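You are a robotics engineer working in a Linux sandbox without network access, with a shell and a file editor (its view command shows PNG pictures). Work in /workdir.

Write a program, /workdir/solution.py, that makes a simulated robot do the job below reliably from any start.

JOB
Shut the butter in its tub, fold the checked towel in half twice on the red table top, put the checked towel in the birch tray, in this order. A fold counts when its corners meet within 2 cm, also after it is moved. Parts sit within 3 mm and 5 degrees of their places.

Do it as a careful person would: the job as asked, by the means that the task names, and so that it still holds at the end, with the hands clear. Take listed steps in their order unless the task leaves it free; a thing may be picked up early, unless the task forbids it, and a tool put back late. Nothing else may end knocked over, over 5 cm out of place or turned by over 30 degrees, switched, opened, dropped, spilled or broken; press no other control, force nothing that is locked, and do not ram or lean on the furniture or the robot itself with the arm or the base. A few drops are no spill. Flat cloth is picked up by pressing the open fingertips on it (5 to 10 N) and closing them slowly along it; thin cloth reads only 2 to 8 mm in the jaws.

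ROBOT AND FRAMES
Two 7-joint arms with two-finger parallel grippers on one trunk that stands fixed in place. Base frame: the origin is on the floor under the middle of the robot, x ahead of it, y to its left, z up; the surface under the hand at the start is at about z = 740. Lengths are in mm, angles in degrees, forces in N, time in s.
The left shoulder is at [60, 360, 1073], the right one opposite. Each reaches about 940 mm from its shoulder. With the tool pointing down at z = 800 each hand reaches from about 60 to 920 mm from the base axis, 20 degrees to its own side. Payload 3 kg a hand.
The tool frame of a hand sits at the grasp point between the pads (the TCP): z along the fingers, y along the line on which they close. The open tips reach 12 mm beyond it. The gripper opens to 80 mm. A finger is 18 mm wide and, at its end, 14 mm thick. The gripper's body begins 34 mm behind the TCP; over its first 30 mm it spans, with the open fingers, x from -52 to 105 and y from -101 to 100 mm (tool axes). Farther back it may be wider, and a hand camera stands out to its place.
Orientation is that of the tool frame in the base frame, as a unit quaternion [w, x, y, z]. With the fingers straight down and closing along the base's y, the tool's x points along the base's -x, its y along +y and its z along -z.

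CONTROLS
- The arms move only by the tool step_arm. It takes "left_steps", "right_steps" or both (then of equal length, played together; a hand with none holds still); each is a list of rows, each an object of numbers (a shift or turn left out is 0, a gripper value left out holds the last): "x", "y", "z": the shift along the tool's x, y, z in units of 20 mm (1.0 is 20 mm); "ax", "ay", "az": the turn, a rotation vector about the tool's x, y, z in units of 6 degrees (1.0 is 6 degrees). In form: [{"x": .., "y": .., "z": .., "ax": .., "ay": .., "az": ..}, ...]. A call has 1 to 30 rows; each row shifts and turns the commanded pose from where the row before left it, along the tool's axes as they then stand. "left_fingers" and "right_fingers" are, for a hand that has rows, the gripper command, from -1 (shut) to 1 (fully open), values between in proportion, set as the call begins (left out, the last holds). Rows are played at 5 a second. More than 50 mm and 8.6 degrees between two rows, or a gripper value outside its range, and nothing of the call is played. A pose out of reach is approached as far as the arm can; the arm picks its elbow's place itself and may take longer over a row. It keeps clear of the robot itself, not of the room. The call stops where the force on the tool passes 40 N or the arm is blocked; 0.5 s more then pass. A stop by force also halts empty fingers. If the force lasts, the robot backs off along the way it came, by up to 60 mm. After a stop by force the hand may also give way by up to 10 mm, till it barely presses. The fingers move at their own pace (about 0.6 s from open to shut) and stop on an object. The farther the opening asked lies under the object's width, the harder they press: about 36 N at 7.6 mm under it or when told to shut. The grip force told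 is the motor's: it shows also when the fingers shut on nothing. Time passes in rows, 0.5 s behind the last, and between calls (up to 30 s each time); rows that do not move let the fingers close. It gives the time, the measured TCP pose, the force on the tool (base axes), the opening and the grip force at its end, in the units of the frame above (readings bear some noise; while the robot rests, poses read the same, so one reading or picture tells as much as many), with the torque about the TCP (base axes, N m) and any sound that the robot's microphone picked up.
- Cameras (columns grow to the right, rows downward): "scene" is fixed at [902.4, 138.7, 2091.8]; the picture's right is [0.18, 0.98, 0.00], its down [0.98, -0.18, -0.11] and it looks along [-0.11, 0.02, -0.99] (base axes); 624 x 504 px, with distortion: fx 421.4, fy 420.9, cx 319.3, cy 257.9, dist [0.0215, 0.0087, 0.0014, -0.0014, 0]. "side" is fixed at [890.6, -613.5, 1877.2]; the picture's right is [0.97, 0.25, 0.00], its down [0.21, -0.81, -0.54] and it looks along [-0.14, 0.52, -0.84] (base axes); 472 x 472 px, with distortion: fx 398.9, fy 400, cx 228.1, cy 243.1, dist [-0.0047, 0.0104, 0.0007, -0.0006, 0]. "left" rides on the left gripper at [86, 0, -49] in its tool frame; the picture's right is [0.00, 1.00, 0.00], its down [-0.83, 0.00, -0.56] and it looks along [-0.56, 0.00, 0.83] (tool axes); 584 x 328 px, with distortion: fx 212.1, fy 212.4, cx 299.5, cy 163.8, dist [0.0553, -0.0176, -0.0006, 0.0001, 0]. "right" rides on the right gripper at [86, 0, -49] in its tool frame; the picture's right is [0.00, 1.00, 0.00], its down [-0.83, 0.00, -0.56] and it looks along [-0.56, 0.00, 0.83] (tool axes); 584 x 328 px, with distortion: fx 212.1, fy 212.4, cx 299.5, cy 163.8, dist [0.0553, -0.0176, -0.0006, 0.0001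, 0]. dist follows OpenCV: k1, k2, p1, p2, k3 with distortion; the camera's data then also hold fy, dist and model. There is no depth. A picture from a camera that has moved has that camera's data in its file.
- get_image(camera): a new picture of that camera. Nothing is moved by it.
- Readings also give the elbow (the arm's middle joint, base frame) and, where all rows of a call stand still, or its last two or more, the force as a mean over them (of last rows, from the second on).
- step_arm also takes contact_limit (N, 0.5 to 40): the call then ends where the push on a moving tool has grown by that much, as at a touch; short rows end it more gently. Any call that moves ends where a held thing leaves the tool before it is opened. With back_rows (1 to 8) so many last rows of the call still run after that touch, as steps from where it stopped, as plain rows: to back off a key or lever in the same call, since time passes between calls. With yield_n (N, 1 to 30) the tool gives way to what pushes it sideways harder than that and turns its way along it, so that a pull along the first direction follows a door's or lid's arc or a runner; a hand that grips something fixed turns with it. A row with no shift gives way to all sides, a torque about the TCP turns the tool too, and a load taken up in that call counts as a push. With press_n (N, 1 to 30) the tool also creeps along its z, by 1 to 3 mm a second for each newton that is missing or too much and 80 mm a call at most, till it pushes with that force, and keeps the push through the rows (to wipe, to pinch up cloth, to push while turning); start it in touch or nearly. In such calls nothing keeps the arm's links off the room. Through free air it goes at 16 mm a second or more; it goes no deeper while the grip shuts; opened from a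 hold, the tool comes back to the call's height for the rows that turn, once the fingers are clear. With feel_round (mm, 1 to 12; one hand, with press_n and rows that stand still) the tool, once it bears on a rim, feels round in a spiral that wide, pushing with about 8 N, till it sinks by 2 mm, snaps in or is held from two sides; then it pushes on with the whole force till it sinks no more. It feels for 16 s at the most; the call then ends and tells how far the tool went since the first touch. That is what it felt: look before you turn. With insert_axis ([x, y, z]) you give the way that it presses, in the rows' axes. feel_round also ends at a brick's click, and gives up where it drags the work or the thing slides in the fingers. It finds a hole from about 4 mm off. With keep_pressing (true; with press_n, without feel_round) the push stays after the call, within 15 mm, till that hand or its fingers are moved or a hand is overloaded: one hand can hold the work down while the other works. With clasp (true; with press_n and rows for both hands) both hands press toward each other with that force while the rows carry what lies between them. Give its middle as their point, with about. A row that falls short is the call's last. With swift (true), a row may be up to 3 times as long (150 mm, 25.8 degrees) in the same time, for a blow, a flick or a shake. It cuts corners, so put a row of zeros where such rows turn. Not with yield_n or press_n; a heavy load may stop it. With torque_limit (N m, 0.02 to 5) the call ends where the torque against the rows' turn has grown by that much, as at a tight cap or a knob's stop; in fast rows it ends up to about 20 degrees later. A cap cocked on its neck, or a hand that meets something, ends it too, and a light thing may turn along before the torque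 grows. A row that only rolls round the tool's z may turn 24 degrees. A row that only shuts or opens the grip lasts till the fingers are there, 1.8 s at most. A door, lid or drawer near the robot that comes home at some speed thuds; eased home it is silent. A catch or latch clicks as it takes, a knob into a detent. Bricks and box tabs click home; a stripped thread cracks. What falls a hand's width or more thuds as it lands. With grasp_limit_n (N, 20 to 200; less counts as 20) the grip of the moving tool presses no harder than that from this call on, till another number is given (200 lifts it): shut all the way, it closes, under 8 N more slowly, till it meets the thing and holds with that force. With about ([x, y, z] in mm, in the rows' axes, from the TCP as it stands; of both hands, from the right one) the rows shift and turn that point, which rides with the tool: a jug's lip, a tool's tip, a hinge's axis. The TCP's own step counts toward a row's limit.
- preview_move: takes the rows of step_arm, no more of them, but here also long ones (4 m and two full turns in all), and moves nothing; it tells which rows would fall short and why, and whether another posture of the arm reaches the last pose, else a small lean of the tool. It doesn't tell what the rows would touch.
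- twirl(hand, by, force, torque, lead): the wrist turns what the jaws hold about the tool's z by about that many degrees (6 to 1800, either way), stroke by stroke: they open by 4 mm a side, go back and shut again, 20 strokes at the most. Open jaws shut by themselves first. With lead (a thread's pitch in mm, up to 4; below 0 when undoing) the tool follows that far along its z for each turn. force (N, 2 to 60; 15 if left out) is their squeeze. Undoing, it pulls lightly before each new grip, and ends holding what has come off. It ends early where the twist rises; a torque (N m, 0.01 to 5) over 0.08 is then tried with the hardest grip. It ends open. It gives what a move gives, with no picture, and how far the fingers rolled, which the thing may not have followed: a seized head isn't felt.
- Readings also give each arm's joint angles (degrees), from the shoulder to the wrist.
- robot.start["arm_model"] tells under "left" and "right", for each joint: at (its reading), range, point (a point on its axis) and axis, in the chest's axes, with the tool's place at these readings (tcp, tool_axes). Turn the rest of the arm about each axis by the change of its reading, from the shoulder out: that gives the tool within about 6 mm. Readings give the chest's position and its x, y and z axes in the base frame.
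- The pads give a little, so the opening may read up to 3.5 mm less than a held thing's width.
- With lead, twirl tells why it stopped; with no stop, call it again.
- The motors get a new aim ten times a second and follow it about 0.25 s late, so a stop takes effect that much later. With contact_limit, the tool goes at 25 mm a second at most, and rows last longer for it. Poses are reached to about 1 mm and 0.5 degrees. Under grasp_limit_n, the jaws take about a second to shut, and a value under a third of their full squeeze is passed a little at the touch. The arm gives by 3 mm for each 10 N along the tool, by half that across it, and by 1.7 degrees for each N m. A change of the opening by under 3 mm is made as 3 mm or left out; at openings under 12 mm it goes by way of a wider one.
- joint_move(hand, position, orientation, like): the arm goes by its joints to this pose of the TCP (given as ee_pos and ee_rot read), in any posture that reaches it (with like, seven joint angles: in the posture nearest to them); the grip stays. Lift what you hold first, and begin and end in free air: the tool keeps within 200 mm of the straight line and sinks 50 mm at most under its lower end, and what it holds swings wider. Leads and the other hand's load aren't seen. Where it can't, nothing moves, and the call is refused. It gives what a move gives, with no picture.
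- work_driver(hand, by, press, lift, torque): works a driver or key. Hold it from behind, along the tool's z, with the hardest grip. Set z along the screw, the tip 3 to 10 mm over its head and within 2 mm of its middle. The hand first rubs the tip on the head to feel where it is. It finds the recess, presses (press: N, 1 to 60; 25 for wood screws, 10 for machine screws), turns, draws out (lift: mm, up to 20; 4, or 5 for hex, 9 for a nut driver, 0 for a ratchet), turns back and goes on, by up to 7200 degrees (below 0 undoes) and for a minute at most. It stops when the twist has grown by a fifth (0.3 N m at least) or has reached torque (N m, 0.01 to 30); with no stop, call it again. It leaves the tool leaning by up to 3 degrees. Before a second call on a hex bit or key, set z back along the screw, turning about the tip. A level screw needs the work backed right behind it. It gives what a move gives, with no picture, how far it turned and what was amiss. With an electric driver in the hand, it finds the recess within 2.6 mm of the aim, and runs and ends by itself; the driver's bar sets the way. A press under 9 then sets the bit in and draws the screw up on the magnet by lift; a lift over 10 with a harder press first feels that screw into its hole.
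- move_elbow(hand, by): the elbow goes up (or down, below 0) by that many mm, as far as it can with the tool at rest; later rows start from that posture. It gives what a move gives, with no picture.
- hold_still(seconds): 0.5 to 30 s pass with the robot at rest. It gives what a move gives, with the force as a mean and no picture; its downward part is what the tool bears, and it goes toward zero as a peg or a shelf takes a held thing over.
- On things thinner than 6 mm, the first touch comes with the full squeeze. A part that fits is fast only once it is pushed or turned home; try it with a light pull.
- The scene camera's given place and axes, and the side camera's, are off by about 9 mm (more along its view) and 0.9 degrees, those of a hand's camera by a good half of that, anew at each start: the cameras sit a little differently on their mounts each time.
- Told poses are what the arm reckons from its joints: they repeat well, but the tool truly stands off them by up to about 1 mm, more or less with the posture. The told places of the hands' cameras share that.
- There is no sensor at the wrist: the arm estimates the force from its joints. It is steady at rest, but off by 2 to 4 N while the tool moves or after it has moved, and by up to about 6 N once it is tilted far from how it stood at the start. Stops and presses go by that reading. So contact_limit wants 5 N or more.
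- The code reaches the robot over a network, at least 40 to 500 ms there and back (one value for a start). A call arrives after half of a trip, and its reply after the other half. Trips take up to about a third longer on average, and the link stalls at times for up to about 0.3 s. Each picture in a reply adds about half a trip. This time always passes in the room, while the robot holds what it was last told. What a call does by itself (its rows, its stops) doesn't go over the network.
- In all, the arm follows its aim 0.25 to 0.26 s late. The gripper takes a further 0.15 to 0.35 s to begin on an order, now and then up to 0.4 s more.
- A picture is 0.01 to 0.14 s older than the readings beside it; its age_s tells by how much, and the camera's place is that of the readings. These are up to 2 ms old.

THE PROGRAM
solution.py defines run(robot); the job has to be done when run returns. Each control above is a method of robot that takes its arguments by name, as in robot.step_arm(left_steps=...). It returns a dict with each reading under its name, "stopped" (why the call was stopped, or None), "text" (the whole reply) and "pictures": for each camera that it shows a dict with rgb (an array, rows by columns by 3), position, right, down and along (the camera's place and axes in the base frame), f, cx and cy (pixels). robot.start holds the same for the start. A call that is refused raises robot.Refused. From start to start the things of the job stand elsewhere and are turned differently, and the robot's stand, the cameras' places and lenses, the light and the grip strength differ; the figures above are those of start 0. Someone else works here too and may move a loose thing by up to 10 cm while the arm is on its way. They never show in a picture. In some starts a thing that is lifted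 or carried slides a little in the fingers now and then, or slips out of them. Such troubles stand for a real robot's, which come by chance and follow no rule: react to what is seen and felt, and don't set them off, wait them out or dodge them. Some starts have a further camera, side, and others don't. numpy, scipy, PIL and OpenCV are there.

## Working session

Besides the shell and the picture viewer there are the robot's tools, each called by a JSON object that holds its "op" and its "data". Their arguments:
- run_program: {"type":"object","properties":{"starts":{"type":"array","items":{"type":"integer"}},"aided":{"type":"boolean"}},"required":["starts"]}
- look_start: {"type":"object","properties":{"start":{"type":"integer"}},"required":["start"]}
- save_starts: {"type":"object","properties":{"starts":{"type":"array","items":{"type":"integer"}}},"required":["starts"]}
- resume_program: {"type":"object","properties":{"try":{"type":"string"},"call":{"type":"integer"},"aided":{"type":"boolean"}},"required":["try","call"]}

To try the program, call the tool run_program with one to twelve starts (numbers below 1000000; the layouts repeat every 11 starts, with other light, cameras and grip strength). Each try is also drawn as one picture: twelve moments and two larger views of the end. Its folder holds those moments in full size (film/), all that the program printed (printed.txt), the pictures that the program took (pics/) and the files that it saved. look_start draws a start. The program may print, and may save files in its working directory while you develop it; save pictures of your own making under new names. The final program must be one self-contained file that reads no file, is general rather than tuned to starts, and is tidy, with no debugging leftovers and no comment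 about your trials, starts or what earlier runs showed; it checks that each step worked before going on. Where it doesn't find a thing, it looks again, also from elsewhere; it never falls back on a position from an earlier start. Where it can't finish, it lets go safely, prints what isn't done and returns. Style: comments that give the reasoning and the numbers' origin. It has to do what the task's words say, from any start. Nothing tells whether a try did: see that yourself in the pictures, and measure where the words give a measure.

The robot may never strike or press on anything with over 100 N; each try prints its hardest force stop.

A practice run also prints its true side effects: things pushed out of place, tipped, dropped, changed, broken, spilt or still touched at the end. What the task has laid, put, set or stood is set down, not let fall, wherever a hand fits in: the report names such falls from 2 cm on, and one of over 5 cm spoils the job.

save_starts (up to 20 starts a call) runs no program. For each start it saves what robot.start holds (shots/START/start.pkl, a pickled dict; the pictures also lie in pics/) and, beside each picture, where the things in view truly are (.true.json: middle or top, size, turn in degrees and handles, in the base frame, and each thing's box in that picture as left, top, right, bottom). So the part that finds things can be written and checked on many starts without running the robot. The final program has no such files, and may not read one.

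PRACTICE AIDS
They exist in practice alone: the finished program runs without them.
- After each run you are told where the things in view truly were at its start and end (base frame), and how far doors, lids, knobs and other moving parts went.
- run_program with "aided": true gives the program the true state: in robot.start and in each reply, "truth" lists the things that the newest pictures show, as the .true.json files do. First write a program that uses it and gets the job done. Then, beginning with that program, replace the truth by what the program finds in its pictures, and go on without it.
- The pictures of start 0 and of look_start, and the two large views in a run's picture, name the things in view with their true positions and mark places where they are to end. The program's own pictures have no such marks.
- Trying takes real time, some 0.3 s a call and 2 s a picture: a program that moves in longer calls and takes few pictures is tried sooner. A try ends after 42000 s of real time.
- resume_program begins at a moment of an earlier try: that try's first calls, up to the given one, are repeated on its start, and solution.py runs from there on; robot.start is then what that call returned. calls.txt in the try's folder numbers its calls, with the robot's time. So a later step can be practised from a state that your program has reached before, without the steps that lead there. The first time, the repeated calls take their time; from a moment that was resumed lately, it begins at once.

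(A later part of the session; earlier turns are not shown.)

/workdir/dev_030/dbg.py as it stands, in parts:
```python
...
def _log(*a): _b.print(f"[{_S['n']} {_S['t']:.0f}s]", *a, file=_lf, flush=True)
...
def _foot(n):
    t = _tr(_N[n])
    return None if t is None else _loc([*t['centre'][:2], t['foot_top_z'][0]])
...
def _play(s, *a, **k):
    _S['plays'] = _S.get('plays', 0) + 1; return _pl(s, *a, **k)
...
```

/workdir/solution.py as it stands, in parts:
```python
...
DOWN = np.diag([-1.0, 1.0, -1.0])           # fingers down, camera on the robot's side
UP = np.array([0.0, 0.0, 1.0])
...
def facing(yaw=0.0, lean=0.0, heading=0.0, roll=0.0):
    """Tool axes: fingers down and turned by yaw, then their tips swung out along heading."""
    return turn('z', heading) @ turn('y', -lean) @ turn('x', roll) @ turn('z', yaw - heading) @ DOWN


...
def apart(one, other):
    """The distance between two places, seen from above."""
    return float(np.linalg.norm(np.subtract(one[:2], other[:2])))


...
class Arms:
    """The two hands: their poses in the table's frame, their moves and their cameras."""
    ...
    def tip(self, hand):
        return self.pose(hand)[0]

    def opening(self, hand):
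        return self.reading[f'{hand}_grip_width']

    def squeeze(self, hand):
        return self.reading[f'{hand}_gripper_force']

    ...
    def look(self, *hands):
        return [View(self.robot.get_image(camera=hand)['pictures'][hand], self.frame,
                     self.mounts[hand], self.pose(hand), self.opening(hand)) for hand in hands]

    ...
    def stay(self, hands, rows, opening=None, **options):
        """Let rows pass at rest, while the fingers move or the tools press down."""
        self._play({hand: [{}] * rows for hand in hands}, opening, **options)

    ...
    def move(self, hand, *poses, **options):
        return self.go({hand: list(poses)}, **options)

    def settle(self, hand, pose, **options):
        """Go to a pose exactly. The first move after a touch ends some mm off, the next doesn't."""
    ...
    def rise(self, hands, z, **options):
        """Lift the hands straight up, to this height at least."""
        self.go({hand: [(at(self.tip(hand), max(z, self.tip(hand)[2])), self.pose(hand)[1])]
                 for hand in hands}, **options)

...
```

```bash
cd /workdir; for d in runs/034_start12 runs/034_start43 runs/034_start21; do echo "== $d"; cut -c1-220 $d/log.txt 2>/dev/null | head -24; done; cat dev/dbg.py
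```

```text
== runs/034_start12
[2 3s] FMAX 32.5
[8 8s] YAW 0 [  0.    0.1 -22.6]
[10 10s] STOP stopped in row 3 (left hand): the held thing left  [('left', [579.9, 340.9, 782.6], [-2.2, 1.7, 1.3])]
[11 12s] C 42.5 0 42.7 2.9 1.2 42.7 2.0 STOP 
[14 16s] C 41.5 0 42.3 3.0 1.6 42.3 2.8 - 
[17 21s] C 40.5 0 41.5 5.3 1.6 41.5 5.4 - 
[20 25s] C 39.5 0 41.1 6.6 1.6 41.1 6.6 - 
[23 30s] C 42.5 1 42.7 2.6 1.9 42.7 1.9 - 
[26 35s] C 41.5 1 42.3 3.2 2.0 42.3 2.9 - 
[29 39s] C 40.5 1 41.7 5.1 1.6 41.7 5.2 - 
[32 44s] C 39.5 1 41.1 6.4 1.8 41.1 7.1 - 
[35 48s] C 42.5 0 42.7 2.4 1.4 42.7 2.2 - 
[38 53s] C 41.5 0 42.3 2.7 1.6 42.3 2.8 - 
[41 57s] C 40.5 0 41.7 4.6 1.7 41.7 4.6 - 
[44 62s] C 39.5 0 41.1 6.1 1.5 41.1 6.7 - 
[47 66s] C 42.5 1 42.7 1.8 1.6 42.7 2.1 - 
[50 71s] C 41.5 1 42.3 2.7 1.9 42.3 3.0 - 
[53 76s] C 40.5 1 41.7 4.9 1.9 41.7 5.4 - 
[56 80s] C 39.5 1 41.1 7.1 1.8 41.1 7.0 - 
[59 84s] C 42.5 0 42.7 2.0 1.4 42.7 2.4 - 
[61 87s] STOP stopped in row 3 (left hand): the held thing left  [('left', [579.9, 341.0, 782.6], [-2.2, 1.6, 1.5])]
[62 89s] C 41.5 0 41.8 2.6 1.8 42.2 3.4 STOP 
[65 93s] C 40.5 0 41.5 5.9 1.4 41.5 5.5 - 
[68 98s] C 39.5 0 41.1 6.6 1.7 41.1 6.3 - 
== runs/034_start43
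[2 4s] FMAX 33.9
[8 10s] YAW 0 [ -0.7   0.  -23.3]
[11 15s] C 42.5 0 42.9 2.0 1.6 42.9 2.5 - 
[13 18s] STOP stopped in row 3 (left hand): the held thing left  [('left', [590.6, 354.0, 783.4], [0.3, -0.4, 0.5])]
[14 20s] C 41.5 0 41.6 6.3 1.7 41.6 5.3 STOP 
[17 25s] C 40.5 0 41.9 5.2 1.8 41.9 5.4 - 
[20 30s] C 39.5 0 40.8 10.4 1.9 40.8 10.6 - 
[23 36s] C 42.5 1 41.9 4.9 2.3 41.9 5.5 - 
[25 39s] STOP stopped in row 2 (left hand): the held thing left  [('left', [590.6, 354.0, 783.4], [0.3, -0.2, 0.3])]
[26 41s] C 41.5 1 36.7 21.0 1.6 41.6 0.1 STOP BAD
[34 51s] YAW -90 [ -0.   -0.3 -23.1]
[37 57s] C 40.5 1 41.6 5.3 2.1 41.6 5.2 - 
[40 62s] C 39.5 1 41.3 7.1 1.9 41.3 6.8 - 
[43 68s] C 42.5 0 42.9 2.0 1.8 42.9 2.4 - 
[45 71s] STOP stopped in row 3 (left hand): the held thing left  [('left', [591.1, 355.5, 783.9], [1.3, 1.8, 0.4])]
[46 72s] C 41.5 0 36.7 21.8 1.7 41.6 0.1 STOP BAD
[53 80s] YAW -45 [ -0.1  -0.5 -22.4]
[56 86s] C 40.5 0 40.8 0.7 1.7 40.5 1.1 - BAD
[63 95s] YAW -135 [  0.5  -0.1 -23. ]
[65 99s] STOP stopped in row 3 (left hand): the held thing left  [('left', [591.6, 355.1, 783.2], [0.0, -0.2, 0.6])]
[66 101s] C 39.5 0 38.1 8.0 1.6 38.1 8.0 STOP BAD
== runs/034_start21
[2 3s] FMAX 15.4
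[8 7s] YAW 0 [  0.9   0.3 -22.9]
[11 11s] C 42.5 0 43.0 1.8 1.6 43.0 1.9 - 
[14 16s] C 41.5 0 42.7 2.7 1.6 42.7 2.9 - 
[17 20s] C 40.5 0 42.3 4.0 1.3 42.3 3.3 - 
[20 24s] C 39.5 0 42.0 5.1 1.6 42.0 5.4 - 
[22 26s] STOP stopped in row 4 (left hand): the held thing left  [('left', [589.6, 353.5, 783.0], [0.5, 0.2, 1.1])]
[23 28s] C 42.5 1 40.2 15.2 1.3 40.2 15.1 STOP BAD
[30 35s] YAW -90 [  0.1   0.1 -22.6]
[33 39s] C 41.5 1 42.3 2.5 1.7 42.7 3.3 - 
[36 43s] C 40.5 1 42.3 3.7 1.6 42.3 3.6 - 
[39 47s] C 39.5 1 42.0 4.4 1.6 42.0 5.3 - 
[41 50s] STOP stopped in row 3 (left hand): the held thing left  [('left', [590.8, 354.7, 782.5], [-1.5, 1.7, 1.4])]
[42 51s] C 42.5 0 40.2 15.2 1.3 40.2 14.8 STOP BAD
[49 57s] YAW -45 [ -0.3  -0.6 -23.2]
[52 62s] C 41.5 0 42.7 3.8 1.5 42.7 3.0 - 
[55 66s] C 40.5 0 42.3 4.4 1.6 42.3 4.6 - 
[58 70s] C 39.5 0 42.0 5.0 1.4 42.0 5.1 - 
[60 73s] STOP stopped in row 4 (left hand): the held thing left  [('left', [590.3, 355.6, 783.1], [-1.4, 1.2, 0.1])]
[61 74s] C 42.5 1 41.3 16.9 1.6 40.2 15.2 STOP BAD
[68 82s] YAW -135 [  0.2   0.  -23.2]
[71 86s] C 41.5 1 42.7 3.3 1.6 42.7 3.6 - 
[74 90s] C 40.5 1 42.3 4.6 1.8 42.3 5.0 - 
[77 94s] C 39.5 1 42.0 5.3 1.7 42.0 4.8 - 


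# ======== debug tail
import builtins as _b, pickle as _pk, time as _t, traceback as _tb
np.set_printoptions(precision=1, suppress=True, linewidth=200)
_lf = open('log.txt', 'w')
_S = dict(n=0, pic=0, t=0, truth=[], arms=None)
def _log(*a): _b.print(f"[{_S['n']} {_S['t']:.0f}s]", *a, file=_lf, flush=True)
def print(*a):
    _log('PRINT', *a)
    if not str(a[0]).startswith('Done'): _b.print(*a)
class _Robot:
    def __init__(s, r): s._r = r; s.start = r.start; s.Refused = r.Refused
    def __getattr__(s, name):
        def f(**kw):
            r = getattr(s._r, name)(**kw); _S['n'] += 1
            if r.get('truth'): _S['truth'] = r['truth']
            _S['t'] = r.get('time_s', _S['t']) or _S['t']
            if name == 'get_image':
                a = _S['arms']; h = kw['camera']
                _pk.dump(dict(picture=r['pictures'][h], frame=a.frame, mount=a.mounts[h], pose=a.pose(h), opening=a.opening(h), truth=r.get('truth')), open(f"v{_S['n']:03d}_{h}.pkl", 'wb'))
            elif r.get('stopped'): _log('STOP', r['stopped'][:50], [(h, r[h + '_ee_pos'], r[h + '_ft_force']) for h in HANDS if h + '_steps' in kw])
            if name == 'step_arm':
                for h in HANDS:
                    j = r[h + '_joint angles']
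                    if h + '_steps' in kw and (j[3] < 46 or max(abs(j[0]), abs(j[2]), abs(j[4])) > 158 or abs(j[1]) > 93 or not -200 < j[6] < 110 or j[5] < -27): _log('JOINT', h, j, r[h + '_ee_pos'])
            if _S.get('trace') and name == 'step_arm': _log('  tr', _S['trace'], [(np.array(r[h + '_ee_pos']) - _S['arms'].frame[0], r[h + '_grip_width']) for h in HANDS if h + '_steps' in kw], _tw())
            return r
        return f
def _tr(name, key='centre'):
    for t in _S['truth']:
        if t['name'] == name and key in t: return t
def _loc(p):
    o, ax = _S['arms'].frame; p = np.array(p, float)
    return (p - o[:p.shape[-1]]) @ ax[:p.shape[-1], :p.shape[-1]]
_N = dict(tub='butter tub', lid='butter tub lid', butter='fluted butter pat')
def _foot(n):
    t = _tr(_N[n])
    return None if t is None else _loc([*t['centre'][:2], t['foot_top_z'][0]])
def _rnd(n, r):
    f = _foot(n)
    if r is None: return f'{n} None true {f}'
    return f"{n} {r.foot} sc {r.score:.2f} tilt {slope(r.axis):.1f} " + ('' if f is None else f"err {r.foot - f} ttilt {_tr(_N[n])['tilt']}")
def _tw():
    t = _tr('checked towel')
    if not t: return ''
    c = _loc(t['own_corners']); D = lambda i, j: int(np.linalg.norm(c[i] - c[j]))
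    return f"true {c.round().astype(int).tolist()} d01,32 {D(0,1)} {D(3,2)} d03,12 {D(0,3)} {D(1,2)}"
def _rc(r): return 'None' if r is None else f'{r.centre} {r.angle:.1f} {r.size}'
def _hook(cls, name, text):
    f = getattr(cls, name, None)
    if f is None: return
    def g(s, *a, **k):
        r = f(s, *a, **k)
        try: _log(name, text(s, r, *a))
        except Exception as e: _log(name, 'logerr', repr(e))
        return r
    setattr(cls, name, g)
_hook(Dairy, 'inspect', lambda s, r, sh, *a: _rnd(sh.name, r))
_hook(Dairy, 'tub_below', lambda s, r, *a: _rnd('tub', r))
_hook(Dairy, 'in_hand', lambda s, r, sh, *a: f"{sh.name} {r} true {None if _foot(sh.name) is None else (_foot(sh.name) - s.arms.tip(s.hand), _tr(_N[sh.name])['tilt'])}")
_hook(Dairy, 'close_on_butter', lambda s, r: f'{s.arms.opening(s.hand)} {s.arms.squeeze(s.hand)}')
_hook(Dairy, 'holds_butter', lambda s, r: f"{r} g {s.arms.squeeze(s.hand)} true {None if _foot('butter') is None else _foot('butter') - s.arms.tip(s.hand)}")
_hook(Dairy, 'press_lid', lambda s, r, *a: f'{r}')
_hook(Laundry, 'find_towel', lambda s, r, *a: f'{_rc(r)} stray {s.stray:.1f} {_tw()}')
_hook(Laundry, 'measure', lambda s, r, *a: f'{_rc(r[0])} {r[1]:.1f}')
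_hook(Laundry, 'grip_edge', lambda s, r, w, pb: f'{[s.arms.opening(h) for h in w([])]}')
_hook(Laundry, 'far_side', lambda s, r, *a: f'{r[0]} {r[1]:.1f} {_tw()}')
_hook(Dairy, 'butter_in_tub', lambda s, r: f'{r}')
_hook(Laundry, 'room_in_tray', lambda s, r: f"{r:.1f} towel {_rc(s.towel)} tray {_rc(s.tray)} rel {(s.towel.centre - s.tray.centre) @ rect_axes(s.tray).T} {_tw()}")
def _trace(name):
    f = getattr(Laundry, name)
    def g(s, *a):
        _S['trace'] = f'{name}{s.layers}'
        try: return f(s, *a)
        finally: _S['trace'] = None
    setattr(Laundry, name, g)
_trace('fold'); _trace('lay_down'); _trace('lift_packet')
_sl = Laundry.slide
def _slide(s, hands, spots, yaws, opening, centre, rotation):
    _log('slide', _rc(s.towel), 'by', centre - s.towel.centre, round(rotation, 1)); _sl(s, hands, spots, yaws, opening, centre, rotation)
Laundry.slide = _slide
_st = Arms.stay
def _stay(s, hands, rows, opening=None, **o):
    _st(s, hands, rows, opening, **o)
    if 'press_n' in o: _log('press', o['press_n'], [(s.tip(h), s.reading[h + '_ft_force'][2]) for h in hands])
Arms.stay = _stay
_go, _pl = Arms.go, Arms._play
def _play(s, *a, **k):
    _S['plays'] = _S.get('plays', 0) + 1; return _pl(s, *a, **k)
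def _goo(s, ways, *a, **k):
    _S['plays'] = 0; r = _go(s, ways, *a, **k)
    if _S['plays'] > 1: _log('GO', _S['plays'], [(h, w[-1][0]) for h, w in ways.items()])
    return r
Arms.go, Arms._play = _goo, _play
_ft = find_tray
def find_tray(*a):
    r = _ft(*a); t = _tr('birch tray', 'top')
    _log('tray', _rc(r), '' if not (t and r) else f"err {r.centre - _loc(t['top'][:2])}")
    return r
_sv = survey
def survey(arms):
    r = _sv(arms); _log('survey', arms.frame[0], round(bearing(arms.frame[1][:, 0]), 2), _rc(r), arms.mounts)
    return r
_ai = Arms.__init__
def _init(s, *a): _ai(s, *a); _S['arms'] = s
Arms.__init__ = _init
_run = run
def run(robot):
    try: _run(_Robot(robot))
    except Exception: _log(_tb.format_exc()); raise
```

```bash
cd /workdir; for d in runs/034_start*; do echo "== $d $(grep FMAX $d/log.txt | awk '{print $NF}')"; grep -E '\] (C|YAW) ' $d/log.txt | awk '{ if ($3=="YAW") printf("\n  Y:"); else printf(" %s>%s/%s%s%s", $4, $9, $10, ($11=="STOP"?"S":""), ($12=="BAD"?"!B":"")) }'; echo; done | cut -c1-420; for d in runs/032* runs/033* runs/035*; do echo == $d; ls $d; cut -c1-200 $d/printed.txt | head -50; done
```

```text
== runs/034_start107 30.9

  Y: 42.5>42.8/1.9 41.5>41.6/4.4 40.5>40.7/0.0S!B
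  Y: 39.5>39.5/0.2S!B
  Y: 42.5>42.6/0.2!B
  Y: 41.5>41.6/0.1!B
== runs/034_start12 32.5

  Y: 42.5>42.7/2.0S 41.5>42.3/2.8 40.5>41.5/5.4 39.5>41.1/6.6 42.5>42.7/1.9 41.5>42.3/2.9 40.5>41.7/5.2 39.5>41.1/7.1 42.5>42.7/2.2 41.5>42.3/2.8 40.5>41.7/4.6 39.5>41.1/6.7 42.5>42.7/2.1 41.5>42.3/3.0 40.5>41.7/5.4 39.5>41.1/7.0 42.5>42.7/2.4 41.5>42.2/3.4S 40.5>41.5/5.5 39.5>41.1/6.3
  Y: 42.5>42.7/2.3S 41.5>42.3/2.9 40.5>41.7/5.3 39.5>41.1/6.8 42.5>42.7/1.8 41.5>42.3/3.0 40.5>41.7/5.4 39.5>41.1/6.8 42.5>42.7/2.5 41.5>42.3/2.9 40.5>41.7/5.2 39.5>41.1/7.0 42.5>42.7/2.3 41.5>42.3/3.2 40.5>41.7/5.0 39.5>41.1/7.1 42.5>42.7/2.0 41.5>42.2/3.6 40.5>41.5/5.4 39.5>41.1/7.0
  Y: 42.5>42.8/2.8 41.5>41.7/0.1S!B
  Y: 40.5>41.7/3.8 39.5>41.1/6.4 42.5>42.7/1.4 41.5>41.7/0.0S!B
== runs/034_start21 15.4

  Y: 42.5>43.0/1.9 41.5>42.7/2.9 40.5>42.3/3.3 39.5>42.0/5.4 42.5>40.2/15.1S!B
  Y: 41.5>42.7/3.3 40.5>42.3/3.6 39.5>42.0/5.3 42.5>40.2/14.8S!B
  Y: 41.5>42.7/3.0 40.5>42.3/4.6 39.5>42.0/5.1 42.5>40.2/15.2S!B
  Y: 41.5>42.7/3.6 40.5>42.3/5.0 39.5>42.0/4.8 42.5>40.2/14.9S!B
== runs/034_start22 28.1

  Y: 42.5>42.6/3.1 41.5>41.7/4.4 40.5>40.6/0.0S!B
  Y: 39.5>40.6/9.2 42.5>41.7/4.1 41.5>41.4/5.2S 40.5>41.7/4.3 39.5>39.8/0.1S!B
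  Y: 42.5>42.8/0.0!B
  Y: 41.5>41.7/0.0!B
== runs/034_start25 26.2

  Y: 42.5>43.0/2.7 41.5>42.0/5.0 40.5>41.8/6.3 39.5>41.3/8.8 42.5>43.0/2.6 41.5>42.2/4.5 40.5>42.0/5.4 39.5>41.3/7.7 42.5>43.0/2.8 41.5>42.2/4.6 40.5>42.0/5.5 39.5>41.3/8.3 42.5>43.2/2.3 41.5>42.2/4.1 40.5>42.0/5.3 39.5>41.3/7.9 42.5>43.0/2.2 41.5>42.2/4.3 40.5>42.0/6.0 39.5>41.3/7.5
  Y: 42.5>43.0/2.8 41.5>42.2/4.0 40.5>42.0/5.5 39.5>41.3/8.4 42.5>43.0/2.6 41.5>42.0/4.9 40.5>41.8/5.8 39.5>41.3/8.6 42.5>43.0/3.2 41.5>42.2/4.7 40.5>41.8/5.5 39.5>41.0/8.8 42.5>43.0/2.5 41.5>42.2/4.3 40.5>41.8/5.3 39.5>41.3/8.6 42.5>43.0/3.5 41.5>42.0/4.8 40.5>41.8/5.8 39.5>41.3/8.7
  Y: 42.5>42.7/2.4 41.5>41.0/0.1S!B
  Y: 40.5>41.5/5.3 39.5>41.3/6.0 42.5>43.0/2.1 41.5>41.0/0.0S!B
== runs/034_start35 28.6

  Y: 42.5>42.8/1.8 41.5>42.1/4.8 40.5>41.8/5.5 39.5>41.4/6.9 42.5>42.8/2.1 41.5>42.1/4.4 40.5>41.8/6.3 39.5>41.4/6.9 42.5>42.8/2.5 41.5>42.1/4.5 40.5>41.8/6.0 39.5>41.4/6.9 42.5>42.8/2.3 41.5>42.1/4.1 40.5>41.8/5.7 39.5>41.4/6.7 42.5>42.8/2.2 41.5>42.1/4.3 40.5>41.8/5.5 39.5>41.4/6.5
  Y: 42.5>42.8/2.5 41.5>42.1/5.0 40.5>41.8/6.1 39.5>41.4/7.3 42.5>42.8/2.6 41.5>42.1/4.4 40.5>41.8/6.6 39.5>41.4/7.2 42.5>42.8/2.4 41.5>42.1/4.3 40.5>41.8/5.9 39.5>41.4/6.7 42.5>42.8/2.4 41.5>42.1/4.1 40.5>41.8/5.6 39.5>41.4/7.2 42.5>42.8/2.3 41.5>42.1/4.5 40.5>41.8/5.9 39.5>41.4/7.0
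  Y: 42.5>42.8/2.0 41.5>41.0/0.1S!B
  Y: 40.5>41.4/5.1 39.5>41.0/6.8 42.5>42.8/1.9 41.5>42.5/2.9 40.5>41.8/5.0 39.5>41.4/6.8 42.5>42.8/1.7 41.5>42.1/2.9S 40.5>41.8/5.0 39.5>41.0/6.4 42.5>42.8/2.2 41.5>42.5/3.3 40.5>41.8/4.9 39.5>41.4/6.1 42.5>42.8/1.5 41.5>42.5/2.8 40.5>41.8/4.5 39.5>41.4/6.5 42.5>42.8/1.4 41.5>42.5/3.1
== runs/034_start37 14.4

  Y: 42.5>42.9/0.0S!B
  Y: 41.5>42.0/3.0 40.5>41.8/3.7 39.5>41.2/5.4 42.5>42.9/1.2 41.5>42.0/3.2 40.5>41.8/3.7 39.5>41.2/6.6 42.5>42.9/1.3 41.5>42.0/3.1 40.5>41.8/3.4 39.5>41.2/6.2 42.5>42.9/1.0 41.5>42.0/2.9 40.5>41.5/4.7 39.5>41.2/6.2 42.5>42.9/1.4 41.5>42.0/3.2 40.5>41.5/5.0 39.5>41.2/6.5 42.5>42.9/1.3
  Y: 41.5>42.0/2.8 40.5>41.8/3.4 39.5>40.9/5.6 42.5>42.6/2.0 41.5>41.8/3.0 40.5>41.8/3.5 39.5>40.9/6.3 42.5>42.9/0.5S!B
  Y: 41.5>41.8/3.2 40.5>38.0/14.5S!B
== runs/034_start43 33.9

  Y: 42.5>42.9/2.5 41.5>41.6/5.3S 40.5>41.9/5.4 39.5>40.8/10.6 42.5>41.9/5.5 41.5>41.6/0.1S!B
  Y: 40.5>41.6/5.2 39.5>41.3/6.8 42.5>42.9/2.4 41.5>41.6/0.1S!B
  Y: 40.5>40.5/1.1!B
  Y: 39.5>38.1/8.0S!B
== runs/034_start47 31.7

  Y: 42.5>42.7/0.0S!B
  Y: 41.5>41.6/0.1S!B
  Y: 40.5>40.5/0.1!B
  Y: 39.5>39.4/0.6!B
== runs/034_start56 23.8

  Y: 42.5>42.9/0.0!B
  Y: 41.5>41.8/4.4 40.5>41.2/5.4 39.5>41.2/5.8 42.5>42.9/1.9 41.5>41.8/4.1 40.5>41.2/5.4 39.5>41.2/6.2 42.5>42.9/1.7 41.5>41.8/4.2 40.5>40.3/0.2S!B
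  Y: 39.5>40.0/1.7!B
  Y: 42.5>42.9/0.1!B
== runs/032_start107
calls.txt
film
film.png
pics
printed.txt
solution.py
44.8 50.9 0.2 -> 45.0 0.1 None 64.60 66.30
44.5 50.0 0.1 -> 44.1 0.0 None 67.30 68.80
44.2 50.2 0.1 -> 44.1 0.0 None 70.00 71.50
43.9 50.2 0.0 -> 44.3 0.5 None 72.80 78.80
43.6 49.2 0.1 -> 43.3 0.7 None 80.20 81.80
43.3 49.4 0.1 -> 43.1 0.0 None 82.90 84.90
43.0 49.0 0.0 -> 43.1 0.0 None 86.00 87.70
42.7 49.0 0.0 -> 43.1 0.0 None 88.80 90.50
42.4 48.1 0.1 -> 42.2 0.0 None 91.60 93.10
42.1 48.1 0.1 -> 42.2 0.1 None 94.40 95.90
41.8 48.1 0.1 -> 42.2 0.0 None 97.20 98.70
41.5 47.1 0.0 -> 41.2 0.3 None 99.80 101.50
41.2 47.1 0.1 -> 41.2 0.1 None 102.80 104.50
40.9 47.1 0.1 -> 41.2 0.2 None 105.50 107.00
40.6 46.2 0.0 -> 40.5 0.5 None 108.30 110.00
40.3 46.5 0.1 -> 39.1 3.9 None 111.30 113.00
39.1 4.0
== runs/033_start107
calls.txt
film
film.png
pics
printed.txt
solution.py
44.8 50.9 0.0 -> 45.0 0.0 None 64.60 66.20 [587.9, 306.7, 783.3] [0.7, -1.0, 0.0] [([590.0, 306.0, 766.0], [45.0, 45.0, 36.0], -119.0, 0)] []
44.5 50.0 0.0 -> 44.1 0.9 None 67.50 69.00 [587.9, 306.7, 783.3] [0.7, -1.0, 0.0] [([590.0, 307.0, 766.0], [45.0, 45.0, 36.0], -119.0, 0)] []
44.2 50.2 0.0 -> 44.1 0.4 None 70.10 71.80 [587.9, 306.7, 783.3] [0.7, -1.0, 0.0] [([590.0, 307.0, 766.0], [45.0, 45.0, 36.0], -119.0, 0)] []
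43.9 50.2 0.0 -> 44.3 0.0 None 73.10 79.20 [587.9, 306.7, 783.3] [0.8, -0.9, 0.1] [([590.0, 307.0, 766.0], [45.0, 45.0, 36.0], -119.0, 0)] []
43.6 49.2 0.0 -> 43.3 1.0 None 80.50 82.20 [587.9, 306.7, 783.3] [0.7, -0.9, 0.1] [([590.0, 307.0, 766.0], [45.0, 45.0, 36.0], -119.0, 0)] []
43.3 49.4 0.0 -> 43.5 0.8 None 83.30 89.50 [587.9, 306.7, 783.3] [0.8, -0.8, 0.2] [([590.0, 307.0, 766.0], [45.0, 45.0, 36.0], -119.0, 0)] []
43.0 48.6 0.1 -> 42.9 1.5 stopped in row 3 (left hand): the held thing left the tool; the commanded pose is now the measured one 90.70 92.20 [587.9, 306.7, 783.3] [0.6, -1.0, 0.1] [([590.0, 307.0, 766
time_s: 92.2
left_ee_pos: [587.9, 306.7, 783.3]
left_ee_rot: [0.042, -0.002, 0.999, 0.001]
left_ft_force: [0.6, -1.0, 0.1]
left_mean force: [0.71, -0.98, 0.1]
left_torque: [0.09, 0.06, 0.01]
left_grip_width: 42.9
left_gripper_force: 1.5
left_joint angles: [-5.2, 27.8, 8.8, 132.5, -16.5, 15.8, 18.5]
left_elbow: [280.1, 367.0, 1314.0]
right_ee_pos: [634.9, -300.4, 1032.3]
right_ee_rot: [0.0, 0.003, 1.0, 0.0]
right_ft_force: [-1.2, -0.3, 0.8]
right_mean force: [-1.19, -0.34, 0.88]
right_torque: [0.1, 0.04, 0.1]
right_grip_width: 79.6
right_gripper_force: 0.0
right_joint angles: [-2.7, 7.4, 9.0, 115.2, -1.4, 57.6, 7.3]
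right_elbow: [182.0, -352.9, 1376.0]
left joints allow a turn about the tool's z of: [260.0, -160.0]
chest position: [-0.1, 0.1, 1072.8]
chest axes: [[1.0, 0.0, 0.0], [0.0, 1.0, 0.0], [0.0, 0.0, 1.0]]
stopped in row 3 (left hand): the held thing left the tool; the commanded pose is now the measured one
[([590.0, 307.0, 766.0], [45.0, 45.0, 36.0], -119.0, 0)]
== runs/035_start107
calls.txt
film
film.png
pics
printed.txt
solution.py
70.0 53.0 0.2 [588.7, 306.5, 783.6] None ['fingers rolled: -6.0', 'strokes: 1']
53.0 0.0
[([590.0, 307.0, 766.0], -114.0, 0)]
60.0
```

```bash
cd /workdir; cat > dev/x_b4.py <<'EOF'

# ---- experiment: one deep close on the butter, from random openings
def print(*a): _log('PRINT', *a)
def _run(robot):
    arms = Arms(robot); h = 'left'; rng = np.random.default_rng(int(abs(robot.start['left_ee_pos'][0]) * 10))
    arms.move(h, (np.array([620., 320, 200]), DOWN), opening=0); arms.stay([h], 2, 0)
    _log('FMAX', arms.squeeze(h))
    arms.stay([h], 1, 63)
    for yaw in (0, -90, -45, -135):
        arms.look(h); b = _foot('butter'); ax = facing(yaw)
        arms.move(h, (b + UP * 70, ax), opening=63)
        arms.look(h); b = _foot('butter')
        arms.settle(h, (b + UP * 23, ax), opening=63)
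        arms.look(h); _log('YAW', yaw, _foot('butter') - arms.tip(h))
        if apart(_foot('butter'), arms.tip(h)) > 5:
            arms.rise([h], 90); continue
        for k in range(12):
            w = 38.7; wide = rng.uniform(54, 66)
            arms.move(h, (b + UP * 23 + ax[:, 1] * rng.uniform(-1.5, 1.5), ax), opening=wide)
            t0 = arms.reading['time_s']
            stop = arms._play({h: [{}] * 3}, w); a = arms.opening(h), arms.squeeze(h), arms.reading['time_s'] - t0
            r = robot.hold_still(seconds=1); o, f = r['left_grip_width'], r['left_gripper_force']
            bad = f < 3 or a[1] > 14 or o < 39.3
            _log('C', '%.1f' % wide, 0, '%.1f %.1f %.1f' % a, o, f, 'STOP' if stop else '-', 'BAD' if bad else '')
            arms.stay([h], 2, 60)
            if bad: break
        arms.stay([h], 2, 63); arms.rise([h], 90)
EOF
cat dev/p[1-4].py dev/dbg.py dev/x_b4.py > solution.py
```

```text
(no output)
```

{"op": "run_program", "data": {"starts": [12,21,22,25,35,37,43,47,56,107], "aided": true}}

```text
start 12: the program ran to its end; ended at 321 s after 223 calls; force stops 0; side effects: none; picture: runs/037_start12/film.png
truly, at the start (base frame, mm): butter tub middle [860.0, 335.0, 770.0], turned -53.0 degrees; fluted butter pat middle [580.0, 341.0, 766.0], turned -80.0 degrees; butter tub lid middle [719.0, 302.0, 759.0], turned -82.0 degrees; checked towel middle [780.0, -5.0, 742.0], its own corners [[631.0, -233.0, 741.0], [929.0, -232.0, 741.0], [933.0, 224.0, 741.0], [625.0, 224.0, 741.0]], 98% lying open; red table top top [820.0, -55.0, 740.0], turned -90.0 degrees; birch tray top [810.0, -401.0, 745.0], turned -84.0 degrees; round butter board middle [580.0, 341.0, 744.0], turned -80.0 degrees; birch tray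 middle [810.0, -401.0, 754.0], turned -84.0 degrees
truly, at the end (base frame, mm): butter tub middle [860.0, 335.0, 770.0], turned -53.0 degrees; fluted butter pat middle [578.0, 340.0, 766.0], turned -80.0 degrees; butter tub lid middle [719.0, 302.0, 759.0], turned -82.0 degrees; checked towel middle [780.0, -5.0, 742.0], its own corners [[631.0, -233.0, 741.0], [929.0, -232.0, 741.0], [933.0, 224.0, 741.0], [625.0, 224.0, 741.0]], 98% lying open; red table top top [820.0, -55.0, 740.0], turned -90.0 degrees; birch tray top [810.0, -401.0, 745.0], turned -84.0 degrees; round butter board middle [580.0, 340.0, 744.0], turned -80.0 degrees; birch tray middle [810.0, -401.0, 754.0], turned -84.0 degrees

start 21: the program ran to its end; ended at 304 s after 223 calls; force stops 0; side effects: none; picture: runs/037_start21/film.png
truly, at the start (base frame, mm): butter tub middle [851.0, 370.0, 770.0], turned -109.0 degrees; fluted butter pat middle [590.0, 354.0, 766.0], turned -101.0 degrees; butter tub lid middle [724.0, 372.0, 759.0], turned -87.0 degrees; checked towel middle [780.0, -5.0, 742.0], its own corners [[631.0, -233.0, 741.0], [929.0, -232.0, 741.0], [933.0, 224.0, 741.0], [625.0, 224.0, 741.0]], 98% lying open; red table top top [820.0, -55.0, 740.0], turned -90.0 degrees; birch tray top [769.0, -416.0, 745.0], turned -88.0 degrees; round butter board middle [590.0, 354.0, 744.0], turned -101.0 degrees; birch tray middle [769.0, -416.0, 754.0], turned -88.0 degrees
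truly, at the end (base frame, mm): butter tub middle [851.0, 370.0, 770.0], turned -109.0 degrees; fluted butter pat middle [589.0, 357.0, 766.0], turned -98.0 degrees; butter tub lid middle [724.0, 372.0, 759.0], turned -87.0 degrees; checked towel middle [780.0, -5.0, 742.0], its own corners [[631.0, -233.0, 741.0], [929.0, -232.0, 741.0], [933.0, 224.0, 741.0], [625.0, 224.0, 741.0]], 98% lying open; red table top top [820.0, -55.0, 740.0], turned -90.0 degrees; birch tray top [769.0, -416.0, 745.0], turned -88.0 degrees; round butter board middle [590.0, 354.0, 744.0], turned -101.0 degrees; birch tray middle [769.0, -416.0, 754.0], turned -88.0 degrees

start 22: the program ran to its end; ended at 144 s after 107 calls; force stops 0; side effects: fresh butter broken; picture: runs/037_start22/film.png
truly, at the start (base frame, mm): butter tub middle [840.0, 356.0, 770.0], turned -112.0 degrees; fluted butter pat middle [579.0, 287.0, 766.0], turned -77.0 degrees; butter tub lid middle [704.0, 378.0, 759.0], turned -96.0 degrees; checked towel middle [780.0, -5.0, 742.0], its own corners [[631.0, -233.0, 741.0], [929.0, -232.0, 741.0], [933.0, 224.0, 741.0], [625.0, 224.0, 741.0]], 98% lying open; red table top top [820.0, -55.0, 740.0], turned -90.0 degrees; birch tray top [799.0, -399.0, 745.0], turned -93.0 degrees; birch tray middle [799.0, -399.0, 754.0], turned -93.0 degrees
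truly, at the end (base frame, mm): butter tub middle [840.0, 356.0, 770.0], turned -112.0 degrees; fluted butter pat middle [576.0, 287.0, 766.0], turned -86.0 degrees; butter tub lid middle [704.0, 378.0, 759.0], turned -96.0 degrees; checked towel middle [780.0, -5.0, 742.0], its own corners [[631.0, -233.0, 741.0], [929.0, -232.0, 741.0], [933.0, 224.0, 741.0], [625.0, 224.0, 741.0]], 98% lying open; red table top top [820.0, -55.0, 740.0], turned -90.0 degrees; birch tray top [799.0, -399.0, 745.0], turned -93.0 degrees; round butter board middle [579.0, 287.0, 744.0], turned -77.0 degrees; birch tray middle [799.0, -399.0, 754.0], turned -93.0 degrees

start 25: the program ran to its end; ended at 378 s after 223 calls; force stops 0; side effects: none; picture: runs/037_start25/film.png
truly, at the start (base frame, mm): butter tub middle [850.0, 339.0, 770.0], turned -54.0 degrees; fluted butter pat middle [592.0, 304.0, 766.0], turned -72.0 degrees; butter tub lid middle [711.0, 342.0, 759.0], turned -90.0 degrees; checked towel middle [780.0, -5.0, 742.0], its own corners [[631.0, -233.0, 741.0], [929.0, -232.0, 741.0], [933.0, 224.0, 741.0], [625.0, 224.0, 741.0]], 98% lying open; red table top top [820.0, -55.0, 740.0], turned -90.0 degrees; birch tray top [765.0, -398.0, 745.0], turned -99.0 degrees; birch tray middle [765.0, -398.0, 754.0], turned -99.0 degrees
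truly, at the end (base frame, mm): butter tub middle [850.0, 339.0, 770.0], turned -54.0 degrees; fluted butter pat middle [592.0, 305.0, 766.0], turned -72.0 degrees; butter tub lid middle [711.0, 342.0, 759.0], turned -90.0 degrees; checked towel middle [780.0, -5.0, 742.0], its own corners [[631.0, -233.0, 741.0], [929.0, -232.0, 741.0], [933.0, 224.0, 741.0], [625.0, 224.0, 741.0]], 98% lying open; red table top top [820.0, -55.0, 740.0], turned -90.0 degrees; birch tray top [765.0, -398.0, 745.0], turned -99.0 degrees; round butter board middle [592.0, 304.0, 744.0], turned -72.0 degrees; birch tray middle [765.0, -398.0, 754.0], turned -99.0 degrees

start 35: the program ran to its end; ended at 327 s after 223 calls; force stops 0; side effects: none; picture: runs/037_start35/film.png
truly, at the start (base frame, mm): butter tub middle [848.0, 311.0, 770.0], turned -70.0 degrees; fluted butter pat middle [583.0, 322.0, 766.0], turned -89.0 degrees; butter tub lid middle [713.0, 372.0, 759.0], turned -81.0 degrees; checked towel middle [780.0, -5.0, 742.0], its own corners [[631.0, -233.0, 741.0], [929.0, -232.0, 741.0], [933.0, 224.0, 741.0], [625.0, 224.0, 741.0]], 98% lying open; red table top top [820.0, -55.0, 740.0], turned -90.0 degrees; birch tray top [711.0, -382.0, 745.0], turned -92.0 degrees; round butter board middle [583.0, 322.0, 744.0], turned -89.0 degrees
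truly, at the end (base frame, mm): butter tub middle [848.0, 311.0, 770.0], turned -70.0 degrees; fluted butter pat middle [582.0, 322.0, 766.0], turned -90.0 degrees; butter tub lid middle [713.0, 372.0, 759.0], turned -81.0 degrees; checked towel middle [780.0, -5.0, 742.0], its own corners [[631.0, -233.0, 741.0], [929.0, -232.0, 741.0], [933.0, 224.0, 741.0], [625.0, 224.0, 741.0]], 98% lying open; red table top top [820.0, -55.0, 740.0], turned -90.0 degrees; birch tray top [711.0, -382.0, 745.0], turned -92.0 degrees; round butter board middle [582.0, 322.0, 744.0], turned -89.0 degrees

start 37: the program ran to its end; ended at 349 s after 223 calls; force stops 0; side effects: none; picture: runs/037_start37/film.png
truly, at the start (base frame, mm): butter tub middle [853.0, 336.0, 770.0], turned -69.0 degrees; fluted butter pat middle [583.0, 374.0, 766.0], turned -94.0 degrees; butter tub lid middle [711.0, 365.0, 759.0], turned -83.0 degrees; checked towel middle [780.0, -5.0, 742.0], its own corners [[631.0, -233.0, 741.0], [929.0, -232.0, 741.0], [933.0, 224.0, 741.0], [625.0, 224.0, 741.0]], 98% lying open; red table top top [820.0, -55.0, 740.0], turned -90.0 degrees; birch tray top [728.0, -390.0, 745.0], turned -76.0 degrees; round butter board middle [583.0, 374.0, 744.0], turned -94.0 degrees; birch tray middle [728.0, -390.0, 754.0], turned -76.0 degrees
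truly, at the end (base frame, mm): butter tub middle [853.0, 336.0, 770.0], turned -69.0 degrees; fluted butter pat middle [584.0, 374.0, 766.0], turned -99.0 degrees; butter tub lid middle [711.0, 365.0, 759.0], turned -83.0 degrees; checked towel middle [780.0, -5.0, 742.0], its own corners [[631.0, -233.0, 741.0], [929.0, -232.0, 741.0], [933.0, 224.0, 741.0], [625.0, 224.0, 741.0]], 98% lying open; red table top top [820.0, -55.0, 740.0], turned -90.0 degrees; birch tray top [728.0, -390.0, 745.0], turned -76.0 degrees; round butter board middle [583.0, 374.0, 744.0], turned -94.0 degrees; birch tray middle [728.0, -390.0, 754.0], turned -76.0 degrees

start 43: the program ran to its end; ended at 381 s after 223 calls; force stops 0; side effects: none; picture: runs/037_start43/film.png
truly, at the start (base frame, mm): butter tub middle [851.0, 370.0, 770.0], turned -109.0 degrees; fluted butter pat middle [590.0, 354.0, 766.0], turned -101.0 degrees; butter tub lid middle [724.0, 372.0, 759.0], turned -87.0 degrees; checked towel middle [780.0, -5.0, 742.0], its own corners [[631.0, -233.0, 741.0], [929.0, -232.0, 741.0], [933.0, 224.0, 741.0], [625.0, 224.0, 741.0]], 98% lying open; red table top top [820.0, -55.0, 740.0], turned -90.0 degrees; birch tray top [769.0, -416.0, 745.0], turned -88.0 degrees; round butter board middle [590.0, 354.0, 744.0], turned -101.0 degrees; birch tray middle [769.0, -416.0, 754.0], turned -88.0 degrees
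truly, at the end (base frame, mm): butter tub middle [851.0, 370.0, 770.0], turned -109.0 degrees; fluted butter pat middle [590.0, 357.0, 766.0], turned -100.0 degrees; butter tub lid middle [724.0, 372.0, 759.0], turned -87.0 degrees; checked towel middle [780.0, -5.0, 742.0], its own corners [[631.0, -233.0, 741.0], [929.0, -232.0, 741.0], [933.0, 224.0, 741.0], [625.0, 224.0, 741.0]], 98% lying open; red table top top [820.0, -55.0, 740.0], turned -90.0 degrees; birch tray top [769.0, -416.0, 745.0], turned -88.0 degrees; round butter board middle [590.0, 354.0, 744.0], turned -101.0 degrees; birch tray middle [769.0, -416.0, 754.0], turned -88.0 degrees

start 47: the program ran to its end; ended at 54 s after 47 calls; force stops 0; side effects: fresh butter broken; picture: runs/037_start47/film.png
truly, at the start (base frame, mm): butter tub middle [850.0, 339.0, 770.0], turned -54.0 degrees; fluted butter pat middle [592.0, 304.0, 766.0], turned -72.0 degrees; butter tub lid middle [711.0, 342.0, 759.0], turned -90.0 degrees; checked towel middle [780.0, -5.0, 742.0], its own corners [[631.0, -233.0, 741.0], [929.0, -232.0, 741.0], [933.0, 224.0, 741.0], [625.0, 224.0, 741.0]], 98% lying open; red table top top [820.0, -55.0, 740.0], turned -90.0 degrees; birch tray top [765.0, -398.0, 745.0], turned -99.0 degrees; round butter board middle [592.0, 304.0, 744.0], turned -72.0 degrees; birch tray middle [765.0, -398.0, 754.0], turned -99.0 degrees
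truly, at the end (base frame, mm): butter tub middle [850.0, 339.0, 770.0], turned -54.0 degrees; fluted butter pat middle [592.0, 305.0, 766.0], turned -82.0 degrees; butter tub lid middle [711.0, 342.0, 759.0], turned -90.0 degrees; checked towel middle [780.0, -5.0, 742.0], its own corners [[631.0, -233.0, 741.0], [929.0, -232.0, 741.0], [933.0, 224.0, 741.0], [625.0, 224.0, 741.0]], 98% lying open; red table top top [820.0, -55.0, 740.0], turned -90.0 degrees; birch tray top [765.0, -398.0, 745.0], turned -99.0 degrees; round butter board middle [592.0, 304.0, 744.0], turned -72.0 degrees; birch tray middle [765.0, -398.0, 754.0], turned -99.0 degrees

start 56: the program ran to its end; ended at 334 s after 223 calls; force stops 0; side effects: none; picture: runs/037_start56/film.png
truly, at the start (base frame, mm): butter tub middle [860.0, 335.0, 770.0], turned -53.0 degrees; fluted butter pat middle [580.0, 341.0, 766.0], turned -80.0 degrees; butter tub lid middle [719.0, 302.0, 759.0], turned -82.0 degrees; checked towel middle [780.0, -5.0, 742.0], its own corners [[631.0, -233.0, 741.0], [929.0, -232.0, 741.0], [933.0, 224.0, 741.0], [625.0, 224.0, 741.0]], 98% lying open; red table top top [820.0, -55.0, 740.0], turned -90.0 degrees; birch tray top [810.0, -401.0, 745.0], turned -84.0 degrees; round butter board middle [580.0, 341.0, 744.0], turned -80.0 degrees; birch tray middle [810.0, -401.0, 754.0], turned -84.0 degrees
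truly, at the end (base frame, mm): butter tub middle [860.0, 335.0, 770.0], turned -53.0 degrees; fluted butter pat middle [581.0, 339.0, 766.0], turned -81.0 degrees; butter tub lid middle [719.0, 302.0, 759.0], turned -82.0 degrees; checked towel middle [780.0, -5.0, 742.0], its own corners [[631.0, -233.0, 741.0], [929.0, -232.0, 741.0], [933.0, 224.0, 741.0], [625.0, 224.0, 741.0]], 98% lying open; red table top top [820.0, -55.0, 740.0], turned -90.0 degrees; birch tray top [810.0, -401.0, 745.0], turned -84.0 degrees; round butter board middle [580.0, 341.0, 744.0], turned -80.0 degrees; birch tray middle [810.0, -401.0, 754.0], turned -84.0 degrees

start 107: the program ran to its end; ended at 350 s after 224 calls; force stops 0; side effects: none; picture: runs/037_start107/film.png
truly, at the start (base frame, mm): butter tub middle [862.0, 368.0, 770.0], turned -68.0 degrees; fluted butter pat middle [590.0, 306.0, 766.0], turned -119.0 degrees; butter tub lid middle [729.0, 362.0, 759.0], turned -79.0 degrees; checked towel middle [780.0, -5.0, 742.0], its own corners [[631.0, -233.0, 741.0], [929.0, -232.0, 741.0], [933.0, 224.0, 741.0], [625.0, 224.0, 741.0]], 98% lying open; red table top top [820.0, -55.0, 740.0], turned -90.0 degrees; birch tray top [692.0, -371.0, 745.0], turned -87.0 degrees; round butter board middle [590.0, 306.0, 744.0], turned -119.0 degrees; birch tray middle [692.0, -371.0, 754.0], turned -87.0 degrees
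truly, at the end (base frame, mm): butter tub middle [862.0, 368.0, 770.0], turned -68.0 degrees; fluted butter pat middle [589.0, 307.0, 766.0], turned -118.0 degrees; butter tub lid middle [729.0, 362.0, 759.0], turned -79.0 degrees; checked towel middle [780.0, -5.0, 742.0], its own corners [[631.0, -233.0, 741.0], [929.0, -232.0, 741.0], [933.0, 224.0, 741.0], [625.0, 224.0, 741.0]], 98% lying open; red table top top [820.0, -55.0, 740.0], turned -90.0 degrees; birch tray top [692.0, -371.0, 745.0], turned -87.0 degrees; round butter board middle [590.0, 307.0, 744.0], turned -119.0 degrees; birch tray middle [692.0, -371.0, 754.0], turned -87.0 degrees
```

```bash
cd /workdir; cp dev/final_a.py solution.py; for d in runs/037_start*; do echo "== $d $(grep FMAX $d/log.txt | awk '{print $NF}')"; grep -E '\] (C|YAW) ' $d/log.txt | awk '{ if ($3=="YAW") printf("\n  Y:"); else printf(" %s/%.0f%s%s", $9, $10, ($11=="STOP"?"S":""), ($12=="BAD"?"!B("$6","$7")":"")) }'; echo; done | cut -c1-420
```

```text
== runs/037_start107 30.9

  Y: 40.3/11 40.3/11 40.3/11 40.3/11 40.3/11 40.3/11 40.3/10 40.3/11 40.3/10 40.3/11 40.3/11 40.3/11
  Y: 40.3/11 40.3/11 40.3/11 40.3/10 40.3/10 40.3/11 40.3/11 40.3/11 40.3/10 40.3/11 40.3/11 40.3/10
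  Y: 40.5/11 40.5/10 40.5/10 40.5/11 40.5/10 40.5/12 40.5/11 40.5/10 40.5/10 40.5/11 40.5/11 40.5/11
  Y: 40.5/10 40.5/11 40.5/11 40.5/10 40.5/11 40.5/10 40.5/11 40.5/11 40.5/10 40.5/10 40.5/11 40.5/10
== runs/037_start12 32.5

  Y: 41.0/8 41.0/8 41.0/8 40.8/8 40.8/8 40.8/8 40.8/8 40.8/8 40.8/8 40.8/8 40.8/8 40.8/8
  Y: 40.8/8 40.8/8 40.8/8 40.8/8 40.8/8 40.8/8 40.8/8 40.8/8 40.8/9 40.8/9 40.8/8 40.8/8
  Y: 40.6/10 40.6/11 40.6/11 41.0/10 40.6/11 40.6/12 41.0/10 40.6/11 40.6/12 41.0/10 40.6/11 40.6/11
  Y: 41.0/10 40.6/10 40.6/11 40.6/11 41.0/9 40.6/11 41.0/9 40.6/11 40.6/11 41.0/10 40.6/11 40.6/11
== runs/037_start21 15.4

  Y: 41.3/7 41.6/6 41.6/6 41.6/6 41.6/6 41.6/6 41.6/6 41.6/6 41.6/6 41.6/6 41.6/6 41.6/6
  Y: 41.6/6 41.6/6 41.6/6 41.6/6 41.6/6 41.6/6 41.6/6 41.6/6 41.6/6 41.6/6 41.6/6 41.6/6
  Y: 41.6/6 41.6/6 41.6/7 41.6/6 41.6/7 41.6/6 41.6/6 41.6/6 41.6/6 41.6/6 41.6/6 41.6/6
  Y: 41.6/6 41.6/7 41.6/6 41.6/6 41.6/7 41.6/6 41.6/6 41.6/6 41.6/7 41.6/6 41.6/7 41.6/6
== runs/037_start22 28.1

  Y: 40.3/8 40.6/9 40.0/10 39.8/9 38.6/0S!B(38.4,0.2)
  Y: 40.3/10 40.3/10 40.3/10 40.3/10 40.3/10 40.3/10 40.3/11 40.3/10 40.6/10 40.6/11 40.3/10 40.3/10
  Y: 38.9/2!B(38.9,2.2)
  Y: 38.6/0S!B(34.2,19.7)
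== runs/037_start25 26.2

  Y: 40.8/11 41.0/9 40.8/11 41.0/9 41.0/10 41.0/9 40.8/11 41.0/10 40.8/11 41.0/9 41.0/10 40.8/11
  Y: 41.0/10 40.8/12 41.0/10 40.8/11 41.0/10 41.0/9 40.8/11 41.0/9 40.8/11 41.0/10 40.8/11 41.0/9
  Y: 40.8/9 40.8/8 40.6/10 40.8/10 40.8/9 40.8/8 40.8/9 40.6/11 40.8/9 40.8/9 40.8/9 40.8/9
  Y: 40.8/9 40.8/9 40.6/11 40.8/9 40.8/9 40.8/9 40.8/10 40.8/9 40.8/10 40.8/8 40.8/9 40.8/9
== runs/037_start35 28.6

  Y: 41.0/10 41.0/9 41.0/8 41.0/8 41.0/8 40.7/10 41.0/9 41.0/8 41.0/8 41.0/8 40.7/10 41.0/9
  Y: 41.0/9 41.0/8 41.0/8 40.7/10 41.0/8 41.0/8 41.0/8 41.0/8 41.0/9 41.0/8 40.7/10 41.0/9
  Y: 41.0/8 41.0/8 41.0/8 41.0/8 41.0/8 41.0/8 41.0/8 41.0/8 41.0/8 41.0/8 41.0/8 41.0/8
  Y: 41.0/8 41.0/8 40.7/9 40.7/8 41.0/8 41.0/8 41.0/8 41.0/8 41.0/8 40.7/10 40.7/9 41.0/8
== runs/037_start37 14.4

  Y: 40.9/9 40.9/7 40.9/8 40.9/7 40.9/7 40.9/7 40.9/7 40.9/7 40.9/8 40.9/8 40.9/8 40.9/7
  Y: 40.9/7 40.9/8 40.9/6 40.6/8 40.9/8 40.9/8 40.9/7 40.9/8 40.6/9 40.9/8 40.9/8 40.9/7
  Y: 41.2/8 41.2/7 40.9/8 41.2/8 41.2/8 41.2/8 40.9/8 41.2/7 41.2/8 40.9/8 41.2/7 41.2/8
  Y: 40.9/8 41.2/8 41.2/8 41.2/8 40.9/8 41.2/7 41.2/8 41.2/8 41.2/7 41.2/8 41.2/8 41.2/8
== runs/037_start43 33.4

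  Y: 40.8/11 40.5/12 40.8/10 40.5/12 40.8/10 40.5/11 40.8/10 40.5/11 40.5/12 40.8/10 40.5/12 40.8/10
  Y: 40.5/11 40.5/12 40.8/10 40.5/12 40.5/12 40.8/9 40.5/12 40.8/10 40.5/12 40.8/9 40.5/12 40.8/10
  Y: 40.8/12 40.8/12 40.8/12 40.5/11 40.8/12 40.8/12 40.8/12 40.8/12 40.5/12 40.8/12 40.8/12 40.5/12
  Y: 40.8/12 40.8/11 40.8/12 40.8/12 40.8/12 40.8/12 40.8/11 40.8/12 40.5/12 40.8/12 40.8/12 40.8/12
== runs/037_start47 31.7

  Y: 38.9/0S!B(35.6,23.7)
  Y: 38.9/0S!B(33.5,18.4)
  Y: 38.9/0!B(38.9,0.1)
  Y: 38.9/0!B(38.9,0.5)
== runs/037_start56 23.4

  Y: 40.3/10 40.6/8 40.6/8 40.6/8 40.6/8 40.3/10 40.6/8 40.6/8 40.6/8 40.6/8 40.3/10 40.6/8
  Y: 40.6/8 40.3/10 40.6/8 40.3/10 40.6/8 40.3/10 40.6/8 40.3/10 40.6/8 40.6/8 40.6/8 40.3/10
  Y: 40.6/10 40.6/10 40.6/10 40.6/10 40.6/10 40.6/10 40.6/10 40.6/10 40.6/10 40.6/10 40.6/10 40.6/10
  Y: 40.6/10 40.6/10 40.6/10 40.6/10 40.6/10 40.6/10 40.6/10 40.6/9 40.6/10 40.6/9 40.6/10 40.6/11
```

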